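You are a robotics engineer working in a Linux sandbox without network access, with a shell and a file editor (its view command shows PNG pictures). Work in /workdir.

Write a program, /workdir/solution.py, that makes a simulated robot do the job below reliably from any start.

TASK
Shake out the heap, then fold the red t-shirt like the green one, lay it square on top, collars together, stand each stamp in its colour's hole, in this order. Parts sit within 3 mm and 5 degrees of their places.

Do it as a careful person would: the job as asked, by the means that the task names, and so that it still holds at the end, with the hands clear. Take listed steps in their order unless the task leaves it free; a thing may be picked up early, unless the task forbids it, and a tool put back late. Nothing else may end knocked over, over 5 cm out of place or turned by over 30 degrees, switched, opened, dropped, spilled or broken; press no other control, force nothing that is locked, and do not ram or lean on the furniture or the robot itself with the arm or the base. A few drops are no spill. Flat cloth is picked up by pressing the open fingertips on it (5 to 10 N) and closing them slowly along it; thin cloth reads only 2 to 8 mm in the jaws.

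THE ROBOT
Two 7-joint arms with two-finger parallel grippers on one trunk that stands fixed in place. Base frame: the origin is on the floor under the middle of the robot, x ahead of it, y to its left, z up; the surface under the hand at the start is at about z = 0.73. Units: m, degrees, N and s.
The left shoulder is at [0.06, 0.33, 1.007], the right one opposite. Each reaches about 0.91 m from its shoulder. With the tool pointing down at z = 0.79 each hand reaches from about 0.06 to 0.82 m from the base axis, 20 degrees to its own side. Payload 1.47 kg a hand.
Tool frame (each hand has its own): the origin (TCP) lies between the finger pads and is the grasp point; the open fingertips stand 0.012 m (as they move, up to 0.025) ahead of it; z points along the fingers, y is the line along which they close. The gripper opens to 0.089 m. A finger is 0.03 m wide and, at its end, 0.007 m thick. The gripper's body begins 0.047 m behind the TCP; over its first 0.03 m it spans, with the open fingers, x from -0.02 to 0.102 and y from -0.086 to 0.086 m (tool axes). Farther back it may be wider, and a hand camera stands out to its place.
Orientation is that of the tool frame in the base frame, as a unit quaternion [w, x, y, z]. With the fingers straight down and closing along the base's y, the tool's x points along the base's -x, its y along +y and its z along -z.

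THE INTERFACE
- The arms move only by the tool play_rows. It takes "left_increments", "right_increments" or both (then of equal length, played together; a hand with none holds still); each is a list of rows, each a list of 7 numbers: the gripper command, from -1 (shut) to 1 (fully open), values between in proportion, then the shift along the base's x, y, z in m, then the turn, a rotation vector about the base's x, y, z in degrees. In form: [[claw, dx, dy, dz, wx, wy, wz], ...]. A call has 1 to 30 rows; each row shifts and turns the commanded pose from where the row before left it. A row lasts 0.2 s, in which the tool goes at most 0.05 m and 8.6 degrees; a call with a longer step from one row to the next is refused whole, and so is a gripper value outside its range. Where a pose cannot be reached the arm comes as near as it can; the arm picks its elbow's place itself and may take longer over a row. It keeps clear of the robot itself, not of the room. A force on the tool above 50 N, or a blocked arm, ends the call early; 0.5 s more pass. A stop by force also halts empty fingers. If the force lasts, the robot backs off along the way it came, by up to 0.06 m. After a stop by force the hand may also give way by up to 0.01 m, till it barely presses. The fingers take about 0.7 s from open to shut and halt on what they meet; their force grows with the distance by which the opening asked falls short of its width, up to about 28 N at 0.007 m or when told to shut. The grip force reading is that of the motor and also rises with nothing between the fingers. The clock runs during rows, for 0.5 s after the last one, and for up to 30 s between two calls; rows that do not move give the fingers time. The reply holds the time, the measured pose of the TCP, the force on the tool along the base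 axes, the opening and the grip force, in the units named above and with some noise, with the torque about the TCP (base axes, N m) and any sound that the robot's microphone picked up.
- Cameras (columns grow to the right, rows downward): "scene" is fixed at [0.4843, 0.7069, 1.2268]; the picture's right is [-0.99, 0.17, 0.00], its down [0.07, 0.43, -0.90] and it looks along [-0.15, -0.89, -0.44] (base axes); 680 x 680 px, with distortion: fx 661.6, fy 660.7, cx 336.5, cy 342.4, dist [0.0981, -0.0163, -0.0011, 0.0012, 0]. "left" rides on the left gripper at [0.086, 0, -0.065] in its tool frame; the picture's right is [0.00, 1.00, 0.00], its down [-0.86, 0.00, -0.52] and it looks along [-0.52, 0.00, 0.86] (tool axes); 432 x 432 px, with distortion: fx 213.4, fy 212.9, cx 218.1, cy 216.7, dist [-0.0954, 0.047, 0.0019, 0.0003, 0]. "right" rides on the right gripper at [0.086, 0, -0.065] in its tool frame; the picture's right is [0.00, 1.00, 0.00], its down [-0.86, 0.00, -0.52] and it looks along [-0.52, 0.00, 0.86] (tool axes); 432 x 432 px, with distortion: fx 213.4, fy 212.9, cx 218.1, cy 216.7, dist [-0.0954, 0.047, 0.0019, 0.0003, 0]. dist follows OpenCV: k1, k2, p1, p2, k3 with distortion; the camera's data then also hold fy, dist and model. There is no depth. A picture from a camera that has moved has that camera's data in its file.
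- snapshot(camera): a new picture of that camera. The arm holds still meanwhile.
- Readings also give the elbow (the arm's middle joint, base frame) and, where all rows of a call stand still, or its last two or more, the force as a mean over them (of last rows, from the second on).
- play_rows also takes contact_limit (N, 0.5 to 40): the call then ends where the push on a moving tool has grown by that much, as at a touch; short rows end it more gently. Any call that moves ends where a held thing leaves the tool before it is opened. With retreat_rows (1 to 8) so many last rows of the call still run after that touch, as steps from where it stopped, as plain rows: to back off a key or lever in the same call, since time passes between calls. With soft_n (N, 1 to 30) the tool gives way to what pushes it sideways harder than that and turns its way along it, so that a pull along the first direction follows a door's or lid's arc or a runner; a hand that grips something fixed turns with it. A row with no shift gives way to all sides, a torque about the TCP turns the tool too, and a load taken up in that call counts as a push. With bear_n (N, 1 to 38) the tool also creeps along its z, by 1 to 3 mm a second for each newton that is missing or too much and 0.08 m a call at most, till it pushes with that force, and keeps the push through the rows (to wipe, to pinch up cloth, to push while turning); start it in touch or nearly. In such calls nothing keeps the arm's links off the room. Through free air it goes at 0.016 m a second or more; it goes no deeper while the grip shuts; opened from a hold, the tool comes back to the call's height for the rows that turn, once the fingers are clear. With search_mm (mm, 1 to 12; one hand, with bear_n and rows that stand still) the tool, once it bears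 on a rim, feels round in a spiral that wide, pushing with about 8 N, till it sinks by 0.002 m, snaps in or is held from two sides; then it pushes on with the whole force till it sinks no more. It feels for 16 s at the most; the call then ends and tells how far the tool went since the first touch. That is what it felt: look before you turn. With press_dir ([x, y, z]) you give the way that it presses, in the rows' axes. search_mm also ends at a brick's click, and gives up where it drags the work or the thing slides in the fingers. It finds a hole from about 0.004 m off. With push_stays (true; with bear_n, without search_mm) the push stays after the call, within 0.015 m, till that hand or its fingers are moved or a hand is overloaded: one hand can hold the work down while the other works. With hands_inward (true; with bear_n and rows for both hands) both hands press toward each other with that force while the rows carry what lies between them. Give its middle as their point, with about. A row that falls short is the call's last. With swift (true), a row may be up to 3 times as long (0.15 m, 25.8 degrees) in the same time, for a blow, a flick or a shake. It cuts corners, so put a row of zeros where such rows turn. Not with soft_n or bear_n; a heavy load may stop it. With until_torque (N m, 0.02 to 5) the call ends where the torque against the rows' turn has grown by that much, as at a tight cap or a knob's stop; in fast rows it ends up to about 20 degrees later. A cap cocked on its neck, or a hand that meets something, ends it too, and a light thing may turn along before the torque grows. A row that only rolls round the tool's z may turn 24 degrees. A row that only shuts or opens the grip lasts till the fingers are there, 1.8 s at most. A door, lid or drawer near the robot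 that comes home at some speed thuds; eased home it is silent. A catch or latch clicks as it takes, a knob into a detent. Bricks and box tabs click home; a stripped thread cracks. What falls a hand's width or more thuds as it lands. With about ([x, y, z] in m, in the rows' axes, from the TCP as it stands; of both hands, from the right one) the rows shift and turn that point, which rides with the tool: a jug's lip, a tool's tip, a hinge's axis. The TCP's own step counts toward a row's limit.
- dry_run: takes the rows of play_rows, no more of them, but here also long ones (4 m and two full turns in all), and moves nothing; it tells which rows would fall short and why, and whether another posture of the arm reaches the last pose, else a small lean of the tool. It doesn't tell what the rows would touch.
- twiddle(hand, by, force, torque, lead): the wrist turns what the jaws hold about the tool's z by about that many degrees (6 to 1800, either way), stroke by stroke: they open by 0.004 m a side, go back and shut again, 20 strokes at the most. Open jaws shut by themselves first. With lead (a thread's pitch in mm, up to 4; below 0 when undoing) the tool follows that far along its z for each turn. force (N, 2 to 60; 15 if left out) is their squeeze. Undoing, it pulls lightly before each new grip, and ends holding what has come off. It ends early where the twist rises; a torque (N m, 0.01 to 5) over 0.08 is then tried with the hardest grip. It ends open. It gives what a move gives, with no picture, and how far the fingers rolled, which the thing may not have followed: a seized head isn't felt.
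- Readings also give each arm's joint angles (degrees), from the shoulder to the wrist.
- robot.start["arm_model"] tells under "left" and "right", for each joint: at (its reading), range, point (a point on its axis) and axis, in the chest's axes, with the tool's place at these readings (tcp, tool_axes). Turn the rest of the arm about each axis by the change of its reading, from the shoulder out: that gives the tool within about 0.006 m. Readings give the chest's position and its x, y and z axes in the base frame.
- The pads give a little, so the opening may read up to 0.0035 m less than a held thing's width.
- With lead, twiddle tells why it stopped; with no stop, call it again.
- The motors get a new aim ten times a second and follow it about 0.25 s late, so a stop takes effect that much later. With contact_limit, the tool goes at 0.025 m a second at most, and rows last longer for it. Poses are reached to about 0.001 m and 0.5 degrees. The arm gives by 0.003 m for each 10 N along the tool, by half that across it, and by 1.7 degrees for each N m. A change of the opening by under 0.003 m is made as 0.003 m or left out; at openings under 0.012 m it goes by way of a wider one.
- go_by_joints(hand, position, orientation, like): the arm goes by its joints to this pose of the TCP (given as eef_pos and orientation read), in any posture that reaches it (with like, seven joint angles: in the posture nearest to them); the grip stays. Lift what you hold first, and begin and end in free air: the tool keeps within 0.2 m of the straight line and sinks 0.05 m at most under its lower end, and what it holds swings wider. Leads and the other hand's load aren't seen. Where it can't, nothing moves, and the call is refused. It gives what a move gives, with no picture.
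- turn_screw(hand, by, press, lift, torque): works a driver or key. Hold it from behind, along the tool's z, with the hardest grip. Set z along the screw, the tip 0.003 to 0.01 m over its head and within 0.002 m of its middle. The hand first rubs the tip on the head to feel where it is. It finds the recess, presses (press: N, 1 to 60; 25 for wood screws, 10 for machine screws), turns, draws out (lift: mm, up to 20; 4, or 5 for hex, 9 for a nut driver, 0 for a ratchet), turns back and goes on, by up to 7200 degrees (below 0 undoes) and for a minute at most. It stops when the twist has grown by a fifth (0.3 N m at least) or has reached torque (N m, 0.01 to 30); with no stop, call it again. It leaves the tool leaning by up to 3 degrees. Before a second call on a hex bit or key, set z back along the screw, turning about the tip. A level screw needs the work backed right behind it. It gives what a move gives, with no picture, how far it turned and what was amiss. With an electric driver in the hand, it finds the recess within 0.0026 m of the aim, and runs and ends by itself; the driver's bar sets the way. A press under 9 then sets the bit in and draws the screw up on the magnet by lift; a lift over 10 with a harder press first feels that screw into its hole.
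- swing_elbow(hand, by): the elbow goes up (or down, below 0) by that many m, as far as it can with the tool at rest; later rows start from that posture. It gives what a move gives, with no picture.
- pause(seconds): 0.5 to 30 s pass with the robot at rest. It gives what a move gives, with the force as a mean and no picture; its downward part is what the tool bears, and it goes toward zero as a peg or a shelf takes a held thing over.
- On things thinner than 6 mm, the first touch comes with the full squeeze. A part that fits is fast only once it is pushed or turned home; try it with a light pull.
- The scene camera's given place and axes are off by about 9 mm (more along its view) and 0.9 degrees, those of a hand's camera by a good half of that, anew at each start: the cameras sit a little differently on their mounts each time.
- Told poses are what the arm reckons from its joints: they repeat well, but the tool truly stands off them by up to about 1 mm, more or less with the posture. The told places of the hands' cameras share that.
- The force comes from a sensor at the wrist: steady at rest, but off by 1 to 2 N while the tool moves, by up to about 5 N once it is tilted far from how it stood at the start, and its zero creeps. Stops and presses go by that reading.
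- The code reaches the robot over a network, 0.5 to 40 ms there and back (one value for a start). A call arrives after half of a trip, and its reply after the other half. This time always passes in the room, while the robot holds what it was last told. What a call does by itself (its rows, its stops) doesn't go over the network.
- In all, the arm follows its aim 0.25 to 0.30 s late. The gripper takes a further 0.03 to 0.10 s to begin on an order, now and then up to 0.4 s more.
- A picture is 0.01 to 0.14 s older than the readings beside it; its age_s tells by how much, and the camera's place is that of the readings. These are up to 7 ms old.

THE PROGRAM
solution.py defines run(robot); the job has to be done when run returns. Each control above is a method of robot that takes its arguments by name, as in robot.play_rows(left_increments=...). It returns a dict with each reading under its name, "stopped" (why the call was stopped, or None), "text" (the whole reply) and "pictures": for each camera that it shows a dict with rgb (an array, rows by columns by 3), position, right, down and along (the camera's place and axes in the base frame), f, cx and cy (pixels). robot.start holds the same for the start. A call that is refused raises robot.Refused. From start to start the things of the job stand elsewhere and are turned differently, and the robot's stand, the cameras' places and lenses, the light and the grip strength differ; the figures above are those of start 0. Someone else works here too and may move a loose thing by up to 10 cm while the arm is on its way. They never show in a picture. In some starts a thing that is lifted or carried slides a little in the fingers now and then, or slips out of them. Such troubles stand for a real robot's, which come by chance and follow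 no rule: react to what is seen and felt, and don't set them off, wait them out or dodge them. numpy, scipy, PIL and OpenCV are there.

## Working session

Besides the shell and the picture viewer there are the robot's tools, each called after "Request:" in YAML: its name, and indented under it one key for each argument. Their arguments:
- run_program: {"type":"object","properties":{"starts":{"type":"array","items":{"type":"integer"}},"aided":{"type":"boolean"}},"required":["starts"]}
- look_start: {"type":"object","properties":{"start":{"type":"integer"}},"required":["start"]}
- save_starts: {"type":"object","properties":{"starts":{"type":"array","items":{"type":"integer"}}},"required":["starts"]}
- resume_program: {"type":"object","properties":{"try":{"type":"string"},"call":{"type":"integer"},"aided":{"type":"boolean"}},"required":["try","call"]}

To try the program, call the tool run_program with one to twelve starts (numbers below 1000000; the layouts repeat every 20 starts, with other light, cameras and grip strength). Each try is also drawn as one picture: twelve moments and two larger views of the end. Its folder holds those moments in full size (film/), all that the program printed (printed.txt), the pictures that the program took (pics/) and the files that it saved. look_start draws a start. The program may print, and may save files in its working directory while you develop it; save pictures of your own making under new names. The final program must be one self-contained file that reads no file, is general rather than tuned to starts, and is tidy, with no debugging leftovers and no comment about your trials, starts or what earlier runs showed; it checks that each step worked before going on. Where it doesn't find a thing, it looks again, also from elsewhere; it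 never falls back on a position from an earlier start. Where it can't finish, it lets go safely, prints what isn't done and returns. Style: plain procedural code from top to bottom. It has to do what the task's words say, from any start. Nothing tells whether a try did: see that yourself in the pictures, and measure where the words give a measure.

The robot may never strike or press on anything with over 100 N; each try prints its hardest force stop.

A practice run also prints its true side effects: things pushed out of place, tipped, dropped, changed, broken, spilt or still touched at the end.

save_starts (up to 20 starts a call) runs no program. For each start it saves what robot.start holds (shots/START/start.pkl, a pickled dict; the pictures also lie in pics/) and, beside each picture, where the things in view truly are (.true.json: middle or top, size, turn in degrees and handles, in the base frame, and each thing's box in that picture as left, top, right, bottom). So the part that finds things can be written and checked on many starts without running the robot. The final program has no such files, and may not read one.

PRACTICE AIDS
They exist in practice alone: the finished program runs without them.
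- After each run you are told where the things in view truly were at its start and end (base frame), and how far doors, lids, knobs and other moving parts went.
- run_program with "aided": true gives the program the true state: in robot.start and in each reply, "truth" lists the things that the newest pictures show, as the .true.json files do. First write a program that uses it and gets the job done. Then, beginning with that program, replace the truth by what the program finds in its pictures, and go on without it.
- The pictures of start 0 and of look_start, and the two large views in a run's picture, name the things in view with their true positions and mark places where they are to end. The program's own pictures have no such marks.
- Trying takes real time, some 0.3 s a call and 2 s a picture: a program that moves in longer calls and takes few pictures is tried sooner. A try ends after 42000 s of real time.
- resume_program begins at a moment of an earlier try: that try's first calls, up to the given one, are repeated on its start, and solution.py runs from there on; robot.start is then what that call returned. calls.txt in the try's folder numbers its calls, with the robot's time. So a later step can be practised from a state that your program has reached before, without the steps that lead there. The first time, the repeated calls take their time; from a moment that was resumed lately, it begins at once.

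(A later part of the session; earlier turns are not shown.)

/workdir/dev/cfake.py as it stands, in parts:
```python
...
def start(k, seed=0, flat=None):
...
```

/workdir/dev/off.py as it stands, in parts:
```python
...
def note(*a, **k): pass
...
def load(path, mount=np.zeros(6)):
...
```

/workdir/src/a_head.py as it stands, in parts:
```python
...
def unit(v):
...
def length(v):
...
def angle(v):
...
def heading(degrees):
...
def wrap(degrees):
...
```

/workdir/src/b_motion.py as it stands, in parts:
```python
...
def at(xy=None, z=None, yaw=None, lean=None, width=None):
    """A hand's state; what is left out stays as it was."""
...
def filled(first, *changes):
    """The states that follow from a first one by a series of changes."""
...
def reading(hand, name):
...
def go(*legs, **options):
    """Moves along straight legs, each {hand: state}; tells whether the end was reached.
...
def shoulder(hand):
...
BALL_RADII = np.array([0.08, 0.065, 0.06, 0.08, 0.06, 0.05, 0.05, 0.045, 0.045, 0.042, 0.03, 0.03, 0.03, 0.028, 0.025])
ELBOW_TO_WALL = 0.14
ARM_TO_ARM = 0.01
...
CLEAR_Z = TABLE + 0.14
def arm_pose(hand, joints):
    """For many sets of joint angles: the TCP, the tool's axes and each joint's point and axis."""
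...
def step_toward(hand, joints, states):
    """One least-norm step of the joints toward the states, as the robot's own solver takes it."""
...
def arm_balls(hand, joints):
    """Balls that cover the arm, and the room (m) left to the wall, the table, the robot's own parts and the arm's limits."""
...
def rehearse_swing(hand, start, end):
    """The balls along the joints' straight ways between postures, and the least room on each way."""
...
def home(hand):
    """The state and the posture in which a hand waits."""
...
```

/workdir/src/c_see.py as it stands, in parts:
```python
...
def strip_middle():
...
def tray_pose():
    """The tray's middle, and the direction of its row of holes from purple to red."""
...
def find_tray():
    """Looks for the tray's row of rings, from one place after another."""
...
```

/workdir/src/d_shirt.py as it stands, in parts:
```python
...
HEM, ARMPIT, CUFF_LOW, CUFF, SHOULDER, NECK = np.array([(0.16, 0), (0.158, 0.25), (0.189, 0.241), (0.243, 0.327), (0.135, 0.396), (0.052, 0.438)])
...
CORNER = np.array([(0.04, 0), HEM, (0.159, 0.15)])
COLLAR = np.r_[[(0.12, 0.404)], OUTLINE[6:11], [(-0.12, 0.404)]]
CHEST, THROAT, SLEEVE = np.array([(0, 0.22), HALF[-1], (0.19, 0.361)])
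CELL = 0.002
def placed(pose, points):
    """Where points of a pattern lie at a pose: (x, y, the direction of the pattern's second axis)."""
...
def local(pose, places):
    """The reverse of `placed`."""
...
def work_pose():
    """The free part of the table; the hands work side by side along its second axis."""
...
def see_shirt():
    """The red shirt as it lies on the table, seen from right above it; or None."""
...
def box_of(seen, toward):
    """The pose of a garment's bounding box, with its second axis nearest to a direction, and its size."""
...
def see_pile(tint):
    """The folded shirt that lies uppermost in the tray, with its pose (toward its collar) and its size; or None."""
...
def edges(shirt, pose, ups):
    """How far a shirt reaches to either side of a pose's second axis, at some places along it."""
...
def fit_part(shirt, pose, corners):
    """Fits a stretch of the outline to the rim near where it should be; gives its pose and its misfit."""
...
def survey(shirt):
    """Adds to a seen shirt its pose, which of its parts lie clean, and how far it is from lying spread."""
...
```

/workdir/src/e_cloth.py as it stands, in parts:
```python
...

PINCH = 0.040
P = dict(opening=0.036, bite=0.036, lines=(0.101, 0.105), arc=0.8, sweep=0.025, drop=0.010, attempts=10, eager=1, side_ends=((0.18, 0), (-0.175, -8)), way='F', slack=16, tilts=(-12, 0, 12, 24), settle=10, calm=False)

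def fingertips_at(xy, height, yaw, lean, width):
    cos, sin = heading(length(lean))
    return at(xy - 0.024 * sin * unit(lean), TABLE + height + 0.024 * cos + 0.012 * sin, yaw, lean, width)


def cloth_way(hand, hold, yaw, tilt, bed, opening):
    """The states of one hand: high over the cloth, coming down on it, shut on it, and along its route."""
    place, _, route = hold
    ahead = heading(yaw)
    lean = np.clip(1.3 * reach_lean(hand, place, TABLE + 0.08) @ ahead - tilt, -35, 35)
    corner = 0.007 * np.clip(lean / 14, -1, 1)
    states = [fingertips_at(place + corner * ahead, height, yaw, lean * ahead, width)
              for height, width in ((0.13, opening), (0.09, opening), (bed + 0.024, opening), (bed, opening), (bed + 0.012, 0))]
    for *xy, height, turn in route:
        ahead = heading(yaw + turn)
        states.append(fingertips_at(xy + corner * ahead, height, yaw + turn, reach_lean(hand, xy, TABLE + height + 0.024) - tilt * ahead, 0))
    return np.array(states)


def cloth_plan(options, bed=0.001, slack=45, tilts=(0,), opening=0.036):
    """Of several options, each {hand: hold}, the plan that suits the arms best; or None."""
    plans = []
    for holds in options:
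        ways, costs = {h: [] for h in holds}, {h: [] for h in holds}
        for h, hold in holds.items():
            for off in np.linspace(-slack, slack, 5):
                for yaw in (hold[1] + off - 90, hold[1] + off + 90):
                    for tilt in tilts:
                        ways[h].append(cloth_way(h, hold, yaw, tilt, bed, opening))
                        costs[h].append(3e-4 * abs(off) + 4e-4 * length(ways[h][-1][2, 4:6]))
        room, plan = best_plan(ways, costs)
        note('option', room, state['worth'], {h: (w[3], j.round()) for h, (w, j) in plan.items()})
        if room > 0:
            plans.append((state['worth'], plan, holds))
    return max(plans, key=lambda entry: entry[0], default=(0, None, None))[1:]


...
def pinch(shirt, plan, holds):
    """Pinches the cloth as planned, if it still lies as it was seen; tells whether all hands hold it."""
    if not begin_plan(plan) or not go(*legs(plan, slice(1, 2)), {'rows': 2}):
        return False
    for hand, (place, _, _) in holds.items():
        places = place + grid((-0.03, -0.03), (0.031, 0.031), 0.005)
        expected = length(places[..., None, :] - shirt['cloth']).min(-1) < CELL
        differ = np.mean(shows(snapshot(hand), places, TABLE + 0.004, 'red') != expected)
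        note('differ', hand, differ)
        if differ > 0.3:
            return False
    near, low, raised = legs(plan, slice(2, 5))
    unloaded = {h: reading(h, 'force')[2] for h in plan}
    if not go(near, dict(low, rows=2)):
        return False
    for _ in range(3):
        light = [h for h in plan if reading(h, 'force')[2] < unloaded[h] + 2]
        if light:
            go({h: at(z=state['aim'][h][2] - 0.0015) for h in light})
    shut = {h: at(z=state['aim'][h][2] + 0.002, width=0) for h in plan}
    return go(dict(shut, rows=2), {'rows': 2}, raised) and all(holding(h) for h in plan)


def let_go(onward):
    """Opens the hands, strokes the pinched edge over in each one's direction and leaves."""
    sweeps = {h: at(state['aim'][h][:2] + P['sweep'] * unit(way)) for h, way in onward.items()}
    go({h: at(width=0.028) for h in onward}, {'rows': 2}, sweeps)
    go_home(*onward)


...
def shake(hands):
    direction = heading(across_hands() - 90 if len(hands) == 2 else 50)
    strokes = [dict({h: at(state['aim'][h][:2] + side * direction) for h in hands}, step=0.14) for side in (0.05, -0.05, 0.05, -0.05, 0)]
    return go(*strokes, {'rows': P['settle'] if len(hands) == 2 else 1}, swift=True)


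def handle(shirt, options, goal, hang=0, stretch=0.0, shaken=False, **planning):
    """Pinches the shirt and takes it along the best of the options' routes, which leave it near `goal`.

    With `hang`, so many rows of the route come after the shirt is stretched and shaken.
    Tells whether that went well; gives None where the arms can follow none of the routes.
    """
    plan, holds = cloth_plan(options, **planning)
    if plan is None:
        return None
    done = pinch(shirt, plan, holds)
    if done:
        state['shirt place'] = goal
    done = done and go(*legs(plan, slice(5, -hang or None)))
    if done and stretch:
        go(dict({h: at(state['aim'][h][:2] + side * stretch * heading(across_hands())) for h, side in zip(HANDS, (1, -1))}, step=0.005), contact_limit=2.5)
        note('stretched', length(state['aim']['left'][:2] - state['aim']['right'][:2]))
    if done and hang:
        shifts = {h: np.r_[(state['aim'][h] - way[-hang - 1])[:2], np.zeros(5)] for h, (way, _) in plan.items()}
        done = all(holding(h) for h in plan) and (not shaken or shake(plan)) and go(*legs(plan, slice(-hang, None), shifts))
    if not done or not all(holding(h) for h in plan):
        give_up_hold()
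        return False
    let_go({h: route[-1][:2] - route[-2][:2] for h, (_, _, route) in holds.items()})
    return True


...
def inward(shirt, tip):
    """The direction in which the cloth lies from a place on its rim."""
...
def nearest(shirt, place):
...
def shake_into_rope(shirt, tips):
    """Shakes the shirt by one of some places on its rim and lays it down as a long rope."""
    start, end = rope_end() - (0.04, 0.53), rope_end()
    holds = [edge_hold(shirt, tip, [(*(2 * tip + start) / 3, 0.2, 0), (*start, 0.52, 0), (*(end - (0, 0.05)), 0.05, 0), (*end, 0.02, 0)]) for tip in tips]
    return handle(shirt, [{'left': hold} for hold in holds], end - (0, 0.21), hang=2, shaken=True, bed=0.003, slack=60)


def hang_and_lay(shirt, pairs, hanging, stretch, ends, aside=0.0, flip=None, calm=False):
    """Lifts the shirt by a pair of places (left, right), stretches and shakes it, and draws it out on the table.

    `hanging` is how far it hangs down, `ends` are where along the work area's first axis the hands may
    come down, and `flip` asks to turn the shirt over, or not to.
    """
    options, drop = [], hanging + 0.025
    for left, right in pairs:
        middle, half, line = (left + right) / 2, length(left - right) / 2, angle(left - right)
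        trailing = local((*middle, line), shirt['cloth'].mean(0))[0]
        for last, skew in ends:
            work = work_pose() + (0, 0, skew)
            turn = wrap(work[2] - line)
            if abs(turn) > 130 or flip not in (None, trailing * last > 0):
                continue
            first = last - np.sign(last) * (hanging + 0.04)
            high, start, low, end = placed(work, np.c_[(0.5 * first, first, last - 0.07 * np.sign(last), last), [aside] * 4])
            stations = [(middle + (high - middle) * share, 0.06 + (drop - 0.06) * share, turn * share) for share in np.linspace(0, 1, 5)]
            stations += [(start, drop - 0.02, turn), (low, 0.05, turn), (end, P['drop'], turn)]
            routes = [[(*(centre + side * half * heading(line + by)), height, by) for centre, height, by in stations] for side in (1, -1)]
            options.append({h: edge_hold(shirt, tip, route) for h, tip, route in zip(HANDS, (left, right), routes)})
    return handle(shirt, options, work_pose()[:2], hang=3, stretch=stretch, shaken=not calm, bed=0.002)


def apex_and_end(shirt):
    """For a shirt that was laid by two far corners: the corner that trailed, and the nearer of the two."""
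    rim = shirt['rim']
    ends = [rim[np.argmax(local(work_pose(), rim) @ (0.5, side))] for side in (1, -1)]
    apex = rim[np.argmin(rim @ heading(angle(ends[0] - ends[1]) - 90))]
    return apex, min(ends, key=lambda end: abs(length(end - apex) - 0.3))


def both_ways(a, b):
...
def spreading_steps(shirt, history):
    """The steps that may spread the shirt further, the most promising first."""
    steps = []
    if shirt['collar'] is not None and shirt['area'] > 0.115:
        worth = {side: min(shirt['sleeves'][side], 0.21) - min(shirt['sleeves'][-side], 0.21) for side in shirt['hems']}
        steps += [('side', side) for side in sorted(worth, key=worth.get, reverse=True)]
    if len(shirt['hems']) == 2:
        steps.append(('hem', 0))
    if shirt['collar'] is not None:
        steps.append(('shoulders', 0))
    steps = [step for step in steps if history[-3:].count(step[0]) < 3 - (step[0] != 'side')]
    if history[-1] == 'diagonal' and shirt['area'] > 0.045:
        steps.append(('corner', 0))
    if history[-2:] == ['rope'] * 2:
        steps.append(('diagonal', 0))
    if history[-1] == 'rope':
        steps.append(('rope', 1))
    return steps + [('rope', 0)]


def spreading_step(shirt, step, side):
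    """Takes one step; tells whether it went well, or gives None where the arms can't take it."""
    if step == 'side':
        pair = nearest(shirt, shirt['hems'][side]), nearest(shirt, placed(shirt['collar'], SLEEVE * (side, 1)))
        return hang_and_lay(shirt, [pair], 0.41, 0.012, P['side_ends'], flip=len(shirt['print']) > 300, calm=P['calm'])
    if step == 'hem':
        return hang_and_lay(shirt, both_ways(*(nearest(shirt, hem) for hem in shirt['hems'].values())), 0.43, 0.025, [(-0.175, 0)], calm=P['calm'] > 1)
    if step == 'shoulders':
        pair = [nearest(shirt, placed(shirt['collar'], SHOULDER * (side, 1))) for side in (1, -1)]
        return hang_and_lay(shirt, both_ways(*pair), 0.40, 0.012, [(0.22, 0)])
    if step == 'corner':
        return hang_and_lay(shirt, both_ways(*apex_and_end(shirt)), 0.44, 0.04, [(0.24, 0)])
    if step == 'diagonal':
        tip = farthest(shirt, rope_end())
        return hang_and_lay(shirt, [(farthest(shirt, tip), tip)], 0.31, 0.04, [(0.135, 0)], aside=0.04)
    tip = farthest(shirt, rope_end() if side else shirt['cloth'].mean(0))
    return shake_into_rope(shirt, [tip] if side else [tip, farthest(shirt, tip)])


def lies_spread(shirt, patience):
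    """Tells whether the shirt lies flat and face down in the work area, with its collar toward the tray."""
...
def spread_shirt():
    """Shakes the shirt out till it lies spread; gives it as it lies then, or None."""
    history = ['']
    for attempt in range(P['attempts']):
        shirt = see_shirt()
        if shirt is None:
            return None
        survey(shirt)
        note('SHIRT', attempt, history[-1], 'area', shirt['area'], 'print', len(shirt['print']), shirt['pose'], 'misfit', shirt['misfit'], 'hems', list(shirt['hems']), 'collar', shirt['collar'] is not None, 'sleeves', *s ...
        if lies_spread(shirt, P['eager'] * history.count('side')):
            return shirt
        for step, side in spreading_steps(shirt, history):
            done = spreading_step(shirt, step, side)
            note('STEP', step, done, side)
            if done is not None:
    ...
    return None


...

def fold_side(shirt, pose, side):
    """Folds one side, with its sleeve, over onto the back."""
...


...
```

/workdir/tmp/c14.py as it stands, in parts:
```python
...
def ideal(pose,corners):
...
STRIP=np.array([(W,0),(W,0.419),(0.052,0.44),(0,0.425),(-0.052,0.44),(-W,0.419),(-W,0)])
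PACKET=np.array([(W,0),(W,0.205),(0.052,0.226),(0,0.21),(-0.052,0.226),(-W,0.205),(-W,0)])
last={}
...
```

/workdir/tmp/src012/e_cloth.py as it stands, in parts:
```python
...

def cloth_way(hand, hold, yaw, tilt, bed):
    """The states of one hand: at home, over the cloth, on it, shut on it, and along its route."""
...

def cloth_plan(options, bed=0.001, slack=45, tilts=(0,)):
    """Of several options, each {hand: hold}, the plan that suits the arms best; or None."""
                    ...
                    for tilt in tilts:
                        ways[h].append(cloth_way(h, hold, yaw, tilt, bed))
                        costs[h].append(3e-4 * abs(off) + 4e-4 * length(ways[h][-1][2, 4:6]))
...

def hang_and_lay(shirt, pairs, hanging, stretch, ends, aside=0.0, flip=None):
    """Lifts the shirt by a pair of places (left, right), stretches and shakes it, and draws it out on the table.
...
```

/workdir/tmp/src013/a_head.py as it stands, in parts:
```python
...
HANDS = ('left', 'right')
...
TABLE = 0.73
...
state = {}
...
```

```bash
cd /workdir; python3 - <<'E'
p='src/e_cloth.py'; s=open(p).read()
a=s.index('PINCH = 0.040'); b=s.index('def fingertips_at')
s=s[:a]+'''BITE = 0.036
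PILE_TILTS = (-14, -7, 0, 7, 14, 24)
P = dict(attempts=14, rounds=5, limit=27000, narrow=0.008)


'''+s[b:]
s=s.replace("def cloth_way(hand, hold, yaw, tilt, bed, opening):","def cloth_way(hand, hold, yaw, tilt, bed):")
s=s.replace("corner = 0.007 * np.clip","corner = 0.010 * np.clip")
s=s.replace("((0.13, opening), (0.09, opening), (bed + 0.024, opening), (bed, opening), (bed + 0.012, 0))","((0.13, BITE), (0.09, BITE), (bed + 0.024, BITE), (bed, BITE), (bed + 0.012, 0))")
s=s.replace("def cloth_plan(options, bed=0.001, slack=45, tilts=(0,), opening=0.036):","def cloth_plan(options, bed=0.001, slack=45, tilts=(0,)):")
s=s.replace("cloth_way(h, hold, yaw, tilt, bed, opening))","cloth_way(h, hold, yaw, tilt, bed))")
s=s.replace("""    for _ in range(3):
        light = [h for h in plan if reading(h, 'force')[2] < unloaded[h] + 2]
        if light:
            go({h: at(z=state['aim'][h][2] - 0.0015) for h in light})
""","""    for _ in range(int((min(s[2] for s in low.values()) - TABLE - 0.02) / 0.0015)):
        light = [h for h in plan if reading(h, 'force')[2] < unloaded[h] + 2]
        if light:
            go({h: at(z=state['aim'][h][2] - 0.0015) for h in light})
""")
s=s.replace("P['sweep']","0.025").replace("P['settle']","10").replace("P['drop'], turn)]","0.010, turn)]")
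s=s.replace("def handle(shirt, options, goal, hang=0, stretch=0.0, shaken=False, **planning):","def handle(shirt, options, goal, hang=0, stretch=0.0, **planning):")
s=s.replace("(not shaken or shake(plan))","shake(plan)").replace("hang=2, shaken=True,","hang=2,").replace(", flip=None, calm=False):",", flip=None):").replace(" shaken=not calm,","")
s=s.replace("P['side_ends'], flip=len(shirt['print']) > 300, calm=P['calm'])","[(0.18, 0), (-0.175, -8)], flip=len(shirt['print']) > 300)").replace(", calm=P['calm'] > 1)",")")
s=s.replace('''def apex_and_end(shirt):''','''def over_tray(shirt):
    return np.sum(np.abs(local(tray_pose(), shirt['cloth'])).max(1) < 0.15) > 150


def take_off_tray(shirt):
    """Lifts the shirt off the tray by its middle and lays it on the free part of the table."""
    place, free = shirt['cloth'][np.argmin(length(shirt['cloth'] - shirt['cloth'].mean(0)))], work_pose()[:2] - (0.06, 0.08)
    route = np.array([(*place, 0.2, 0), (*place, 0.42, 0), (*(free - (0, 0.08)), 0.42, 0), (*free, 0.05, 0)])
    return handle(shirt, [{hand: (place, 0, route)} for hand in HANDS], free, bed=0.029, slack=72)


def apex_and_end(shirt):''')
s=s.replace('''    steps = []
    if shirt['collar'] is not None and shirt['area'] > 0.115:''','''    if over_tray(shirt):
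        return [('tray', 0)]
    steps = []
    if shirt['collar'] is not None and shirt['area'] > 0.115:''')
s=s.replace('''    if step == 'side':
        pair''','''    if step == 'tray':
        return take_off_tray(shirt)
    if step == 'side':
        pair''')
s=s.replace('''        shirt = see_shirt()
        if shirt is None:
            return None
        survey(shirt)''','''        shirt = see_shirt()
        if shirt is None or time.time() > state['began'] + P['limit'] + 6000:
            return None
        survey(shirt)''')
s=s.replace("if lies_spread(shirt, P['eager'] * history.count('side')):","if history[-1] and lies_spread(shirt, history.count('side')):")
a=s.index('def fold_side(')
s=s[:a]+'''def fold_side(shirt, pose, side, crease):
    """Folds one side, with its sleeve, over onto the back, so far from the middle line."""
    holds = []
    for point, way_in, line in ((HEM + (0, 0.017), (-1, 0), crease + 0.010), (CUFF, (-1, -0.1), crease + 0.017)):
        expected = placed(pose, point * (side, 1))
        tip = nearest(shirt, expected)
        way_in = unit(placed(pose, np.multiply(way_in, (side, 1))) - pose[:2]) if length(tip - expected) < 0.02 else inward(shirt, tip)
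        place = tip + 0.011 * way_in
        across, up = local(pose, place) * (side, 1)
        radius = across - line
        route = [(*placed(pose, (side * (line + (radius - 0.012) * cos), up)), 0.016 + 0.8 * (radius - 0.02) * sin, 0)
                 for cos, sin in heading(np.array([40, 75, 110, 145, 180]))]
        holds.append((place, angle(way_in), np.array(route)))
    return handle(shirt, [dict(zip(HANDS, holds))], placed(pose, CHEST), slack=30)


def end_of(shirt, toward):
    """The pose of the middle of one end of the narrow shirt, that end's corners as seen from it, and the shirt's length."""
    box, size = box_of(shirt, toward)
    rim = local(box, shirt['rim']) - (0, size[1] / 2)
    corners = np.array([rim[np.argmax(rim @ (1.3 * side, 1))] for side in (1, -1)])
    middle = np.array([corners[:, 0].mean(), 0])
    return np.r_[placed(box, middle + (0, size[1] / 2)), box[2]], corners - middle, size[1]


def end_holds(end, places, stations):
    """The holds that take two places (left, right) on an end, as seen from that end, along some stations.

    A station is (x, y, height, turn) for the middle of that end.
    """
    return {hand: (placed(end, place), end[2], np.array([(*placed((x, y, end[2] + turn), place), height, turn) for x, y, height, turn in stations]))
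            for hand, place in zip(HANDS, places)}


def fold_in_half(shirt, toward):
    """Draws the narrow shirt within reach by its shoulders and lays them over onto its hem."""
    end, corners, span = end_of(shirt, toward)
    places = corners - [(0.015, 0.004), (-0.015, 0.004)]
    draw = max(min(placed(end, (0, -span))[1] - 0.26, end[1] - strip_middle()[1] + 0.04) / 0.94, -0.035)
    stations = [(*placed(end, (0, up)), height, 0) for up, height in
                ((draw / 2, 0.07), (draw, 0.12), (draw - 0.086, 0.168), (draw - 0.196, 0.162), (draw - 0.281, 0.10), (draw - 0.331, 0.028))]
    note('HALF', end, corners.ravel(), span, draw)
    return handle(shirt, [end_holds(end, pair, stations) for pair in both_ways(*places)], placed(end, (0, draw - 0.275)), slack=16, tilts=PILE_TILTS)


def carry_to_pile(shirt, toward, green):
    """Lifts the folded shirt by its fold and lays it on the green one, its collar first."""
    end, corners, _ = end_of(shirt, toward)
    pile, half = green['pose'], green['size'][1] / 2
    turn = wrap(pile[2] + 180 - end[2])
    free = np.array([max(placed(pile, (0, half - 0.01))[0], 0.4), max(end[1], strip_middle()[1] + 0.12)])
    stations = [(*(end[:2] + (free - end[:2]) * share), height, turn * by)
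                for share, by, height in ((0.1, 0, 0.10), (0.4, 0.3, 0.21), (0.7, 0.65, 0.28), (1, 1, 0.30))]
    stations += [(*placed(pile, (across, half + ahead)), height, turn) for across, ahead, height in
                 ((-0.045, 0.011, 0.30), (-0.015, 0.011, 0.295), (0, 0.011, 0.285), (0, 0.011, 0.265), (0, 0.011, 0.24), (0, 0.011, 0.24),
                  (0, -0.049, 0.195), (0, -0.159, 0.10), (0, 0.002 - 2 * half, 0.045))]
    places = np.c_[corners[:, 0] - (0.014, -0.014), corners[:, 1] / 2 - 0.012]
    return handle(shirt, [end_holds(end, places, stations)], pile[:2], bed=0.004, slack=16, tilts=PILE_TILTS)


def make_fold(shirt, fold, *arguments):
    """Makes a fold, anew where the pinch missed; gives the shirt as it lies then, or None."""
    for _ in range(3):
        before = len(shirt['cloth'])
        done = fold(shirt, *arguments)
        note('STEP', fold.__name__.replace('fold_side', 'fold').replace('fold_in_half', 'half'), done)
        shirt = None if done is None else see_shirt()
        if shirt is None or len(shirt['cloth']) < 0.9 * before:
            return shirt
    return None


def fold_sides(shirt, width):
    """Folds both sides onto the back; gives the narrow shirt if it came out straight and so wide, or None."""
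    pose, ups = shirt['pose'], np.linspace(0.02, 0.38, 7)
    shirt = make_fold(shirt, fold_side, pose, 1, width / 2)
    if shirt is None:
        return None
    (hem, hem_misfit), (collar, collar_misfit) = fit_part(shirt, pose, CORNER * (-1, 1)), fit_part(shirt, pose, COLLAR[1:])
    foot = placed(hem, HEM * (-1, 1)) + HEM[0] * heading(pose[2] - 90)
    pose = np.r_[foot, angle(placed(collar, THROAT) - foot)]
    off = edges(shirt, pose, ups)[0] - width / 2
    note('FOLDED', 1, pose, hem_misfit, collar_misfit, off)
    if max(hem_misfit, collar_misfit) > 0.007 or np.abs(off).max() > 0.022:
        return None
    shirt = make_fold(shirt, fold_side, pose, -1, width / 2 - np.clip(np.median(off), -0.007, 0.007))
    if shirt is None:
        return None
    off = edges(shirt, pose, ups).sum(0) - width
    note('FOLDED', 2, box_of(shirt, pose[2]), off, len(shirt['print']))
    return shirt if np.abs(off).max() < 0.028 and abs(box_of(shirt, pose[2])[1][1] - NECK[1]) < 0.025 else None


def lies_folded(shirt, toward, green):
    """Tells whether the shirt lies on the table in about the green one's size, with its print up."""
    size = box_of(shirt, toward)[1]
    note('FOLDED', 3, box_of(shirt, toward), len(shirt['print']))
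    return np.abs(size - green['size'] - 0.006).max() < 0.03 and len(shirt['print']) > 0.45 * len(green['print']) and not over_tray(shirt)


def untidiness(red, green, pile):
    """How far the red shirt is from lying neatly on the green one, which lies at `pile`; up to 1 is neat."""
    rim = local(pile, red['rim'])
    beyond = np.r_[rim.max(0), -rim.min(0)] - np.tile(green['size'], 2) / 2
    collar = rim[rim[:, 1] > rim[:, 1].max() - 0.012, 0]
    prints = local(pile, red['print'].mean(0)) - local(green['pose'], green['print'].mean(0))
    faults = [np.abs(beyond - 0.005).max() / 0.015,
              np.abs(red['size'] - green['size'] - 0.011).max() / 0.019,
              abs(wrap(red['pose'][2] - pile[2])) / 4,
              (1 - len(red['cloth']) * CELL ** 2 / red['size'].prod()) / 0.14,
              abs(collar.min() + collar.max()) / 0.036,
              length(prints) / 0.025,
              (1 - len(red['print']) / len(green['print'])) / 0.4]
    note('LAID', np.round(faults, 2), beyond, red['size'], prints)
    return max(faults)


def lay_on_pile(shirt, toward):
    """Lays the folded shirt on the green one; gives how untidily it lies there, or None if it doesn't."""
    for _ in range(3):
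        green = shirt and find_tray() and see_pile('green')
        if not green or not lies_folded(shirt, toward, green):
            return None
        tray = tray_pose()
        note('PILE', green['pose'], green['size'])
        done = carry_to_pile(shirt, toward, green)
        note('STEP', 'pile', done)
        if done is None:
            return None
        if done:
            red = find_tray() and see_pile('red')
            pile = np.r_[placed(tray_pose(), local(tray, green['pose'][:2])), green['pose'][2] + tray_pose()[2] - tray[2]]
            return red and untidiness(red, green, pile)
        shirt = see_shirt()
    return None


def fold_shirt():
    """Spreads and folds the shirt and lays it on the green one, anew till it lies there neatly.

    Gives how untidily it lies there in the end, or None if it doesn't.
    """
    for patience in range(P['rounds']):
        note('ROUND', patience)
        spread = spread_shirt()
        green = spread and find_tray() and see_pile('green')
        narrow = green and fold_sides(spread, green['size'][0] - P['narrow'])
        folded = narrow and make_fold(narrow, fold_in_half, spread['pose'][2])
        fault = folded and lay_on_pile(folded, spread['pose'][2])
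        if fault and fault < 1 + 0.1 * patience or time.time() > state['began'] + P['limit']:
            break
    return fault
'''
open(p,'w').write(s)
E
grep -n "P\[" src/e_cloth.py; cat tmp/c15.py
```

```text
276:    for attempt in range(P['attempts']):
278:        if shirt is None or time.time() > state['began'] + P['limit'] + 6000:
437:    for patience in range(P['rounds']):
441:        narrow = green and fold_sides(spread, green['size'][0] - P['narrow'])
444:        if fault and fault < 1 + 0.1 * patience or time.time() > state['began'] + P['limit']:
import sys; sys.path.insert(0,'/workdir/tmp')
from c14 import *
K=int(os.environ.get('K',0)); cfake.start(K)
rooms=[]
off.note=lambda *a: rooms.append(round(float(a[1]),3)) if a[0]=='option' else None
P.update(eval(os.environ.get('P','{}')))
d=lambda: ' '.join('%s yaw %d lean %d J%s'%(h[0],last['plan'][h][0][3,3]%360,last['plan'][h][0][3,4:6]@heading(last['plan'][h][0][3,3]),last['plan'][h][1].round().astype(int)[[0,1,2,6]].tolist()) for h in HANDS)
for th in eval(sys.argv[1]):
  for c in ((0.47,0.225),(0.51,0.215),(0.55,0.205),(0.58,0.2)):
    t=time.time()
    pose=np.r_[c-0.22*heading(th)-(0,0.2*(K==13)),th]; rooms.clear(); off.fold_in_half(ideal(pose,STRIP),pose[2]); print(th,c,'half',rooms,d(),round(time.time()-t))
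    fold=np.r_[last['goal']+0.105*heading(pose[2]),pose[2]+180]
    rooms.clear(); off.carry_to_pile(ideal(fold,PACKET),pose[2],np.array([0.367,-0.268-0.2*(K==13),0])); print('        carry',rooms,d())
```

```bash
cd /workdir; cat tmp/c14.py; sed -i "s/off.carry_to_pile(ideal(fold,PACKET),pose\[2\],np.array(\[0.367,-0.268-0.2\*(K==13),0\]))/off.carry_to_pile(ideal(fold,PACKET),pose[2],dict(pose=np.array([0.367,-0.268-0.2*(K==13),0]),size=np.array([0.18,0.218])))/" tmp/c15.py; (OMP_NUM_THREADS=1 python3 tmp/c15.py "(240,252)" > tmp/o1.txt 2>&1 &) ; K=13 OMP_NUM_THREADS=1 python3 tmp/c15.py "(240,252)"; sleep 5; cat tmp/o1.txt
```

```text
"""Feasibility of half fold and carry for ideal strips."""
import sys; sys.path.insert(0,'/workdir/dev'); sys.path.insert(0,'/workdir/tmp')
import off, cfake, c8
from off import *
def ideal(pose,corners):
    rim=placed(pose,along(np.r_[corners,corners[:1]],0.002)); return dict(rim=rim,cloth=rim,print=rim)
W=0.087
STRIP=np.array([(W,0),(W,0.419),(0.052,0.44),(0,0.425),(-0.052,0.44),(-W,0.419),(-W,0)])
PACKET=np.array([(W,0),(W,0.205),(0.052,0.226),(0,0.21),(-0.052,0.226),(-W,0.205),(-W,0)])
last={}
def h2(shirt, options, goal, hang=0, stretch=0.0, shaken=None, **planning):
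    plans=[]
    _bp=off.best_plan
    def bp(w,c):
        r,p=_bp(w,c); plans.append((r,p)); return r,p
    off.best_plan=bp; cloth_plan(options,**planning); off.best_plan=_bp
    r,p=max(plans,key=lambda e:e[0]); last.update(room=r,plan=p,goal=goal)
    return True
off.handle=h2; off.note=lambda *a:None
if __name__=='__main__':
  K=int(sys.argv[1]); cfake.start(K)
  for pose in ((0.535,0.425,257),(0.56,0.44,257),(0.62,0.41,243),(0.65,0.395,244),(0.575,0.42,250)):
    pose=np.array(pose)-(0.015,0.2*(K==13),0); off.fold_in_half(ideal(pose,STRIP),pose[2]); print(pose,'half',round(last['room'],3),[last['plan'][h][0][3,4:6].round() for h in HANDS]); len(sys.argv)>2 and c8.explain(last['plan'])
    fold=np.r_[last['goal']+0.105*heading(pose[2]),pose[2]+180]
    for way in 'FC':
        P['way']=way; off.carry_to_pile(ideal(fold,PACKET),pose[2],np.array([0.367,-0.268-0.2*(K==13),0])); print('  carry',way,round(last['room'],3),[last['plan'][h][0][3,4:6].round() for h in HANDS]); len(sys.argv)>2 and c8.explain(last['plan'])
240 (0.47, 0.225) half [0.014, -0.068] l yaw 330 lean 7 J[-6, 26, 73, -123] r yaw 134 lean 14 J[16, -2, 0, 53] 2
        carry [-0.007] l yaw 314 lean 13 J[38, -7, 0, 168] r yaw 150 lean 0 J[7, 26, 31, 74]
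240 (0.51, 0.215) half [0.003, -0.07] l yaw 166 lean -23 J[61, 9, 0, 73] r yaw 166 lean 0 J[19, 0, 0, 33] 2
        carry [-0.008] l yaw 314 lean 14 J[36, 0, 0, 166] r yaw 150 lean 0 J[10, 31, 26, 70]
240 (0.55, 0.205) half [0.025, -0.066] l yaw 346 lean 7 J[7, 32, 57, -114] r yaw 134 lean 14 J[11, 11, 0, 50] 2
        carry [-0.008] l yaw 314 lean 14 J[34, 7, 0, 163] r yaw 134 lean 0 J[12, 37, 23, 83]
240 (0.58, 0.2) half [0.008, -0.072] l yaw 346 lean 14 J[7, 33, 56, -110] r yaw 150 lean 0 J[14, 11, 0, 44] 2
        carry [-0.009] l yaw 314 lean 13 J[32, 12, 0, 162] r yaw 134 lean 0 J[13, 42, 20, 80]
252 (0.47, 0.225) half [0.018, -0.065] l yaw 358 lean 14 J[63, 15, 0, -108] r yaw 162 lean 0 J[-65, 22, 88, 59] 2
        carry [-0.021] l yaw 146 lean 0 J[-42, 35, 90, 38] r yaw 326 lean 0 J[9, 28, 30, -102]
252 (0.51, 0.215) half [0.009, -0.062] l yaw 358 lean 14 J[29, 24, 35, -101] r yaw 162 lean 0 J[-42, 15, 62, 47] 2
        carry [-0.02] l yaw 146 lean 0 J[-35, 36, 82, 33] r yaw 326 lean -7 J[12, 36, 23, -111]
252 (0.55, 0.205) half [0.002, -0.047] l yaw 178 lean -24 J[32, 26, 32, 87] r yaw 178 lean 0 J[14, 14, 0, 16] 2
        carry [-0.02] l yaw 146 lean 0 J[-30, 52, 84, 38] r yaw 326 lean -7 J[14, 42, 20, -114]
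252 (0.58, 0.2) half [0.001, -0.058] l yaw 178 lean -24 J[33, 29, 28, 83] r yaw 178 lean 0 J[13, 19, 0, 15] 2
        carry [-0.019] l yaw 146 lean 0 J[-26, 53, 81, 35] r yaw 326 lean 0 J[-1, 55, 52, -100]
240 (0.47, 0.225) half [0.031, -0.058] l yaw 330 lean 14 J[113, -61, -64, -116] r yaw 134 lean 14 J[101, 40, -76, 50] 2
        carry [0.009] l yaw 314 lean 13 J[-13, -47, 59, 138] r yaw 150 lean 14 J[-1, 20, 42, 70]
240 (0.51, 0.215) half [0.023, -0.052] l yaw 322 lean 14 J[115, -57, -70, -130] r yaw 134 lean 14 J[91, 42, -71, 48] 2
        carry [0.008] l yaw 314 lean 13 J[-27, -42, 66, 132] r yaw 142 lean 14 J[5, 24, 34, 75]
240 (0.55, 0.205) half [0.027, -0.056] l yaw 330 lean 14 J[115, -37, -74, -131] r yaw 134 lean 14 J[57, 27, -30, 60] 2
        carry [0.012] l yaw 313 lean 14 J[-40, -38, 74, 129] r yaw 149 lean 13 J[-4, 38, 47, 74]
240 (0.58, 0.2) half [0.027, -0.062] l yaw 338 lean 13 J[121, -35, -81, -125] r yaw 134 lean 14 J[50, 31, -27, 60] 2
        carry [0.011] l yaw 314 lean 13 J[33, -6, 0, 162] r yaw 150 lean 14 J[1, 42, 42, 72]
252 (0.47, 0.225) half [0.017, -0.062] l yaw 350 lean 13 J[46, -15, 0, -132] r yaw 154 lean 13 J[62, 26, -31, 46] 2
        carry [0.008] l yaw 326 lean 14 J[-22, -39, 71, 158] r yaw 162 lean 14 J[4, 24, 35, 56]
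252 (0.51, 0.215) half [0.014, -0.052] l yaw 358 lean 14 J[43, -7, 0, -126] r yaw 146 lean 14 J[32, 27, 0, 60] 2
        carry [0.009] l yaw 326 lean 14 J[-35, -34, 77, 154] r yaw 162 lean 14 J[-6, 37, 49, 62]
252 (0.55, 0.205) half [0.022, -0.045] l yaw 358 lean 14 J[41, -1, 0, -129] r yaw 146 lean 7 J[31, 31, 0, 62] 2
        carry [0.007] l yaw 162 lean -24 J[40, -5, 0, 46] r yaw 162 lean 14 J[0, 42, 42, 59]
252 (0.58, 0.2) half [0.017, -0.041] l yaw 358 lean 14 J[39, 4, 0, -132] r yaw 146 lean 7 J[29, 36, 0, 61] 4
        carry [0.009] l yaw 162 lean -24 J[37, -1, 0, 41] r yaw 178 lean 14 J[56, 55, -52, 12]
```

```bash
cd /workdir; cat > tmp/c8.py <<'E'
"""explain(plan): which term limits the room along a plan."""
import sys; sys.path.insert(0,'/workdir/dev')
import off
from off import *
def terms(hand,joints):
    tcp, axes, points, directions = arm_pose(hand, joints); balls,_=arm_balls(hand,joints); top,wrist=points[:,1],points[:,5]
    low, high = np.array(state['model'][hand]['range']).T
    return dict(wall=(balls[..., 1] - BALL_RADII).min(1) - state['wall'], table=(balls[..., 2] - BALL_RADII)[:, :-1].min(1) - TABLE,
        trunk=(length(balls[..., :2]) - BALL_RADII).min(1), own=(length(balls[:, 9:, :2] - shoulder(hand)[:2]) - BALL_RADII[9:]).min(1) - 0.06,
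        limit=0.003 * (np.minimum(joints - low, high - joints).min(1) - 5), reach=0.643 - length(wrist - top), elbow=0.5 * (balls[:, 1, 1] - state['wall'] - ELBOW_TO_WALL),
        sing=0.15*(np.hypot(np.sin(np.radians(joints[:, 1])), np.cos(np.radians(joints[:, 2])))-0.2)), balls
def explain(plan, full=False):
    B={}
    for h,(way,first) in plan.items():
        way=np.r_[way, filled(way[-1], at(z=max(way[-1][2], CLEAR_Z)))[1:]]; j=first[None]; J=[]; idx=[]
        for i,(a,b) in enumerate(zip(way,way[1:])):
            for s in np.linspace(a,b,9)[1:]: j=step_toward(h,j,s[None]); J.append(j[0]); idx.append(i+1)
        J=np.array(J); T,B[h]=terms(h,J)
        print('    ',h,{k:(round(float(v.min()),3),idx[v.argmin()]) for k,v in T.items() if v.min()<0.03},'come %.3f'%rehearse_swing(h,reading(h,'joint angles'),first[None])[1][0],'leave %.3f'%rehearse_swing(h,J[-1:],home(h)[1])[1][0])
        if full:
            for s,q in zip(way[1:],J[7::8]): print('        ',s.round(3),q.round())
    if len(B)==2:
        g=length(B['left'][:,:,None]-B['right'][:,None])-BALL_RADII-BALL_RADII[:,None]-ARM_TO_ARM; k=np.unravel_index(g.argmin(),g.shape)
        print('     apart %.3f at'%g.min(),idx[k[0]],'balls',int(k[1]),int(k[2]))
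E
cat > tmp/c15.py <<'E'
import sys; sys.path.insert(0,'/workdir/tmp')
from c14 import *
K=int(os.environ.get('K',0)); cfake.start(K); X=int(os.environ.get('X',0))
rooms=[]
off.note=lambda *a: rooms.append(round(float(a[1]),3)) if a[0]=='option' else None
P.update(eval(os.environ.get('P','{}')))
d=lambda: ' '.join('%s yaw %d lean %d J%s'%(h[0],last['plan'][h][0][3,3]%360,last['plan'][h][0][3,4:6]@heading(last['plan'][h][0][3,3]),last['plan'][h][1].round().astype(int)[[0,1,2,6]].tolist()) for h in HANDS)
for th in eval(sys.argv[1]):
  for c in eval(sys.argv[2]) if len(sys.argv)>2 else ((0.47,0.225),(0.51,0.215),(0.55,0.205),(0.58,0.2)):
    pose=np.r_[c-0.22*heading(th)-(0,0.2*(K==13)),th]; rooms.clear(); off.fold_in_half(ideal(pose,STRIP),pose[2]); print(th,c,'half',rooms,d())
    if X>2: c8.explain(last['plan'],X>3)
    fold=np.r_[last['goal']+0.105*heading(pose[2]),pose[2]+180]
    rooms.clear(); off.carry_to_pile(ideal(fold,PACKET),pose[2],dict(pose=np.array([0.367,-0.268-0.2*(K==13),0]),size=np.array([0.18,0.218]))); print('        carry',rooms,d())
    if X: c8.explain(last['plan'],X>1)
E
K=13 X=2 OMP_NUM_THREADS=1 python3 tmp/c15.py "(240,252)" "((0.51,0.215),)"; python3 - <<'E'
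import json,glob
for k in range(20):
    T=json.load(open(glob.glob(f'/workdir/shots/{k}/pics/*scene*.true.json')[0]))
    T=T if isinstance(T,list) else T.get('things',T)
    print(k,[(t['name'][:6],t['centre'][:2],t.get('yaw')) for t in T if 'green t' in t['name'] or 'tray' in t['name']],[t['size'] for t in T if 'green t' in t['name']])
E
```

```text
240 (0.51, 0.215) half [0.003, -0.07] l yaw 166 lean -23 J[61, 9, 0, 73] r yaw 166 lean 0 J[19, 0, 0, 33]
        carry [-0.008] l yaw 314 lean 14 J[36, 0, 0, 166] r yaw 150 lean 0 J[10, 31, 26, 70]
     left {'limit': (0.013, 1)} come 0.013 leave -0.008
         [  0.448   0.046   0.846 314.      9.725 -10.071   0.036] [ 36.   5.   0. 137.   6.  24. 165.]
         [  0.448   0.046   0.784 314.      9.725 -10.071   0.036] [ 35.  15.   1. 138.   9.  13. 162.]
         [  0.448   0.046   0.76  314.      9.725 -10.071   0.036] [ 34.  19.   2. 138.  10.   9. 161.]
         [  0.448   0.046   0.772 314.      9.725 -10.071   0.   ] [ 35.  17.   2. 138.   9.  11. 162.]
         [  0.445   0.046   0.856 314.      9.725 -10.071   0.   ] [ 36.   3.  -0. 138.   6.  25. 165.]
         [  0.45    0.061   0.966 296.      6.137 -12.583   0.   ] [ 34.  -7.  -2. 129.  10.  47. 142.]
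         [  0.462   0.07    1.036 275.      1.22  -13.947   0.   ] [ 34.  -6.  -6. 115.  12.  64. 118.]
         [  0.477   0.071   1.056 254.     -3.859 -13.458   0.   ] [ 34.  -0.  -8. 104.  14.  74.  96.]
         [  0.489  -0.342   1.054 254.     20.008 -50.422   0.   ] [ 53.  35.   6.  80.  28.  13. 106.]
         [  0.488  -0.37    1.047 254.     23.491 -57.684   0.   ] [50. 41. 15. 76. 31.  2. 99.]
         [  0.488  -0.384   1.036 254.     25.15  -61.359   0.   ] [47. 46. 22. 74. 31. -4. 94.]
         [  0.488  -0.384   1.016 254.     24.632 -60.503   0.   ] [47. 48. 23. 74. 31. -5. 94.]
         [  0.488  -0.385   0.991 254.     23.596 -58.792   0.   ] [47. 49. 22. 74. 31. -4. 94.]
         [  0.488  -0.385   0.991 254.     23.596 -58.792   0.   ] [47. 49. 22. 74. 31. -4. 94.]
         [  0.431  -0.387   0.95  254.     14.211 -48.019   0.   ] [ 60.  45.   5.  77.  31.  10. 108.]
         [  0.325  -0.391   0.857 254.      4.143 -35.021   0.   ] [ 71.  47.  -2.  80.  27.  20. 121.]
         [  0.269  -0.392   0.802 254.      1.194 -30.734   0.   ] [ 76.  51.  -3.  81.  27.  20. 126.]
         [  0.269  -0.392   0.87  254.      1.194 -30.734   0.   ] [ 77.  44.  -6.  81.  25.  27. 129.]
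     right {'wall': (0.025, 14)} come 0.045 leave 0.034
         [  0.572  -0.024   0.844 150.     -0.      0.      0.036] [ 10.  34.  25.  94. -17.  56.  71.]
         [  0.572  -0.024   0.782 150.     -0.      0.      0.036] [ 11.  40.  23.  96. -20.  48.  73.]
         [  0.572  -0.024   0.758 150.     -0.      0.      0.036] [ 12.  42.  22.  96. -21.  46.  74.]
         [  0.572  -0.024   0.77  150.     -0.      0.      0.   ] [ 12.  41.  23.  96. -20.  47.  73.]
         [  0.568  -0.024   0.854 150.      0.      0.      0.   ] [ 10.  33.  26.  95. -16.  56.  71.]
         [  0.546  -0.044   0.964 132.      0.      0.      0.   ] [ 9. 20. 26. 94. -9. 68. 85.]
         [  0.514  -0.062   1.034 111.      0.      0.      0.   ] [  9.  10.  24.  94.  -4.  76. 103.]
         [ 0.478 -0.071  1.054 90.     0.     0.     0.   ] [  9.   3.  23. 100.  -1.  78. 123.]
         [ 0.499 -0.496  1.054 90.     0.    -0.     0.   ] [-15.  -3.  -6. 106.  -1.  77.  69.]
         [ 0.499 -0.526  1.049 90.     0.    -0.     0.   ] [-16.   0.  -8. 103.   0.  77.  66.]
         [ 0.499 -0.541  1.039 90.     0.    -0.     0.   ] [-17.   2.  -9. 103.   0.  75.  64.]
         [ 0.499 -0.541  1.019 90.     0.    -0.     0.   ] [-17.   2.  -9. 106.   0.  72.  64.]
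         [ 0.499 -0.541  0.994 90.     0.    -0.     0.   ] [-17.   2.  -9. 110.   0.  68.  64.]
         [ 0.499 -0.541  0.994 90.     0.    -0.     0.   ] [-17.   2.  -9. 110.   0.  68.  64.]
         [ 0.439 -0.541  0.949 90.     0.    -0.     0.   ] [-19.  -6. -10. 126.  -1.  59.  62.]
         [ 0.329 -0.541  0.854 90.     0.    -0.     0.   ] [-23. -15. -15. 152.  -6.  42.  56.]
         [ 0.272 -0.541  0.799 90.     0.    -0.     0.   ] [-27. -14. -19. 163.  -9.  30.  52.]
         [ 0.272 -0.541  0.87  90.     0.    -0.     0.   ] [-29. -27. -17. 159. -10.  48.  53.]
     apart 0.024 at 8 balls 13 13
252 (0.51, 0.215) half [0.009, -0.062] l yaw 358 lean 14 J[29, 24, 35, -101] r yaw 162 lean 0 J[-42, 15, 62, 47]
        carry [-0.02] l yaw 146 lean 0 J[-35, 36, 82, 33] r yaw 326 lean -7 J[12, 36, 23, -111]
     left {} come 0.023 leave 0.012
         [   0.44     0.035    0.844 -214.      -0.       0.       0.036] [-31.  38.  76. 121. -46.  58.  36.]
         [   0.44     0.035    0.782 -214.      -0.       0.       0.036] [-24.  43.  66. 122. -53.  51.  40.]
         [   0.44     0.035    0.758 -214.      -0.       0.       0.036] [-22.  45.  62. 122. -56.  49.  42.]
         [   0.44     0.035    0.77  -214.      -0.       0.       0.   ] [-23.  44.  64. 122. -55.  50.  41.]
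         [   0.436    0.035    0.854 -214.       0.      -0.       0.   ] [-33.  37.  78. 122. -44.  58.  35.]
         [   0.441    0.057    0.964 -235.6      0.      -0.       0.   ] [-46.  38.  97. 115. -39.  75.   9.]
         [   0.458    0.072    1.034 -260.8      0.      -0.       0.   ] [-46.  42. 103. 104. -40.  88. -17.]
         [   0.478    0.074    1.054 -286.       0.      -0.       0.   ] [-40.  46. 103.  97. -45.  94. -42.]
         [   0.49    -0.336    1.056 -286.      23.867  -36.964    0.   ] [ 19.  57.  71.  68. -74.  49. -17.]
         [   0.489   -0.364    1.049 -286.      27.35   -44.227    0.   ] [ 22.  60.  68.  66. -82.  38. -11.]
         [   0.489   -0.378    1.038 -286.      29.009  -47.901    0.   ] [ 24.  61.  65.  65. -87.  33.  -6.]
         [   0.489   -0.378    1.019 -286.      28.491  -47.045    0.   ] [ 24.  62.  64.  66. -87.  32.  -6.]
         [   0.489   -0.379    0.994 -286.      27.455  -45.335    0.   ] [ 24.  64.  64.  65. -87.  33.  -6.]
         [   0.489   -0.379    0.994 -286.      27.455  -45.335    0.   ] [ 24.  64.  64.  65. -87.  33.  -6.]
         [   0.432   -0.382    0.951 -286.      18.07   -34.561    0.   ] [ 28.  65.  67.  65. -77.  47. -12.]
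         [   0.326   -0.386    0.857 -286.       8.002  -21.563    0.   ] [ 37.  70.  65.  64. -71.  58.  -9.]
         [   0.27    -0.388    0.802 -286.       5.053  -17.276    0.   ] [ 42.  73.  64.  64. -71.  59.  -5.]
         [   0.27    -0.388    0.87  -286.       5.053  -17.276    0.   ] [ 42.  68.  67.  62. -67.  65.  -7.]
     right {} come 0.045 leave 0.060
         [  0.577  -0.009   0.845 -34.     -5.803   3.914   0.036] [  12.   38.   23.   86.   -9.   61. -111.]
         [  0.577  -0.009   0.783 -34.     -5.803   3.914   0.036] [  13.   43.   21.   88.  -10.   54. -110.]
         [  0.577  -0.009   0.759 -34.     -5.803   3.914   0.036] [  14.   46.   21.   89.  -11.   51. -110.]
         [  0.577  -0.009   0.771 -34.     -5.803   3.914   0.   ] [  13.   45.   21.   89.  -11.   53. -110.]
         [  0.573  -0.009   0.855 -34.     -5.803   3.914   0.   ] [  12.   37.   23.   87.   -8.   62. -111.]
         [  0.552  -0.035   0.965 -55.6    -3.955   5.776   0.   ] [ 10.  22.  22.  90.  -1.  70. -93.]
         [  0.519  -0.058   1.035 -80.8    -1.119   6.91    0.   ] [ 10.   9.  20.  96.   4.  73. -71.]
         [   0.479   -0.07     1.055 -106.       1.929    6.729    0.   ] [ 10.  -2.  19. 106.   6.  71. -46.]
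         [   0.5     -0.494    1.055 -106.       1.929    6.729    0.   ] [-12.  -2. -12. 105.   6.  78. -99.]
         [   0.5     -0.524    1.05  -106.       1.929    6.729    0.   ] [ -13.    1.  -14.  102.    7.   78. -103.]
         [   0.5     -0.539    1.04  -106.       1.929    6.729    0.   ] [ -14.    3.  -15.  102.    8.   77. -105.]
         [   0.5     -0.539    1.02  -106.       1.929    6.729    0.   ] [ -14.    3.  -15.  105.    8.   74. -105.]
         [   0.5     -0.539    0.995 -106.       1.929    6.729    0.   ] [ -14.    3.  -15.  108.    8.   70. -106.]
         [   0.5     -0.539    0.995 -106.       1.929    6.729    0.   ] [ -14.    3.  -15.  108.    8.   70. -106.]
         [   0.44    -0.539    0.95  -106.       1.929    6.729    0.   ] [ -16.   -5.  -16.  125.    6.   62. -109.]
         [   0.33    -0.539    0.855 -106.       1.929    6.729    0.   ] [ -20.  -13.  -21.  150.    2.   46. -116.]
         [   0.273   -0.539    0.8   -106.       1.929    6.729    0.   ] [ -24.  -12.  -25.  160.    1.   35. -123.]
         [   0.273   -0.539    0.87  -106.       1.929    6.729    0.   ] [ -27.  -25.  -22.  156.   -4.   51. -118.]
     apart -0.020 at 6 balls 12 12
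0 [('folded', [0.367, -0.268], -91.0), ('gift t', [0.367, -0.245], -90.0)] [[0.189, 0.229, 0.021]]
1 [('folded', [0.367, -0.268], -91.0), ('gift t', [0.367, -0.245], -90.0)] [[0.189, 0.229, 0.021]]
2 [('folded', [0.367, -0.268], -91.0), ('gift t', [0.367, -0.245], -90.0)] [[0.189, 0.229, 0.021]]
3 [('folded', [0.367, -0.268], -91.0), ('gift t', [0.367, -0.245], -90.0)] [[0.189, 0.229, 0.021]]
4 [('folded', [0.367, -0.268], -91.0), ('gift t', [0.367, -0.245], -90.0)] [[0.189, 0.229, 0.021]]
5 [('folded', [0.367, -0.268], -91.0), ('gift t', [0.367, -0.245], -90.0)] [[0.189, 0.229, 0.021]]
6 [('folded', [0.367, -0.268], -91.0), ('gift t', [0.367, -0.245], -90.0)] [[0.189, 0.229, 0.021]]
7 [('folded', [0.367, -0.268], -91.0), ('gift t', [0.367, -0.245], -90.0)] [[0.189, 0.229, 0.021]]
8 [('folded', [0.367, -0.268], -91.0), ('gift t', [0.367, -0.245], -90.0)] [[0.189, 0.229, 0.021]]
9 [('folded', [0.367, -0.268], -91.0), ('gift t', [0.367, -0.245], -90.0)] [[0.189, 0.229, 0.021]]
10 [('folded', [0.367, -0.268], -91.0), ('gift t', [0.367, -0.245], -90.0)] [[0.189, 0.229, 0.021]]
11 [('folded', [0.367, -0.268], -91.0), ('gift t', [0.367, -0.245], -90.0)] [[0.189, 0.229, 0.021]]
12 [('folded', [0.367, -0.268], -91.0), ('gift t', [0.367, -0.245], -90.0)] [[0.189, 0.229, 0.021]]
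13 [('folded', [0.368, -0.468], -91.0), ('gift t', [0.367, -0.445], -90.0)] [[0.189, 0.229, 0.021]]
14 [('folded', [0.367, -0.268], -91.0), ('gift t', [0.367, -0.245], -90.0)] [[0.189, 0.229, 0.021]]
15 [('folded', [0.367, -0.268], -91.0), ('gift t', [0.367, -0.245], -90.0)] [[0.189, 0.229, 0.021]]
16 [('folded', [0.367, -0.268], -91.0), ('gift t', [0.367, -0.245], -90.0)] [[0.189, 0.229, 0.021]]
17 [('gift t', [0.367, -0.245], -90.0), ('folded', [0.367, -0.268], -91.0)] [[0.189, 0.229, 0.021]]
18 [('folded', [0.367, -0.268], -91.0), ('gift t', [0.367, -0.245], -90.0)] [[0.189, 0.229, 0.021]]
19 [('folded', [0.367, -0.268], -91.0), ('gift t', [0.367, -0.245], -90.0)] [[0.189, 0.229, 0.021]]
```

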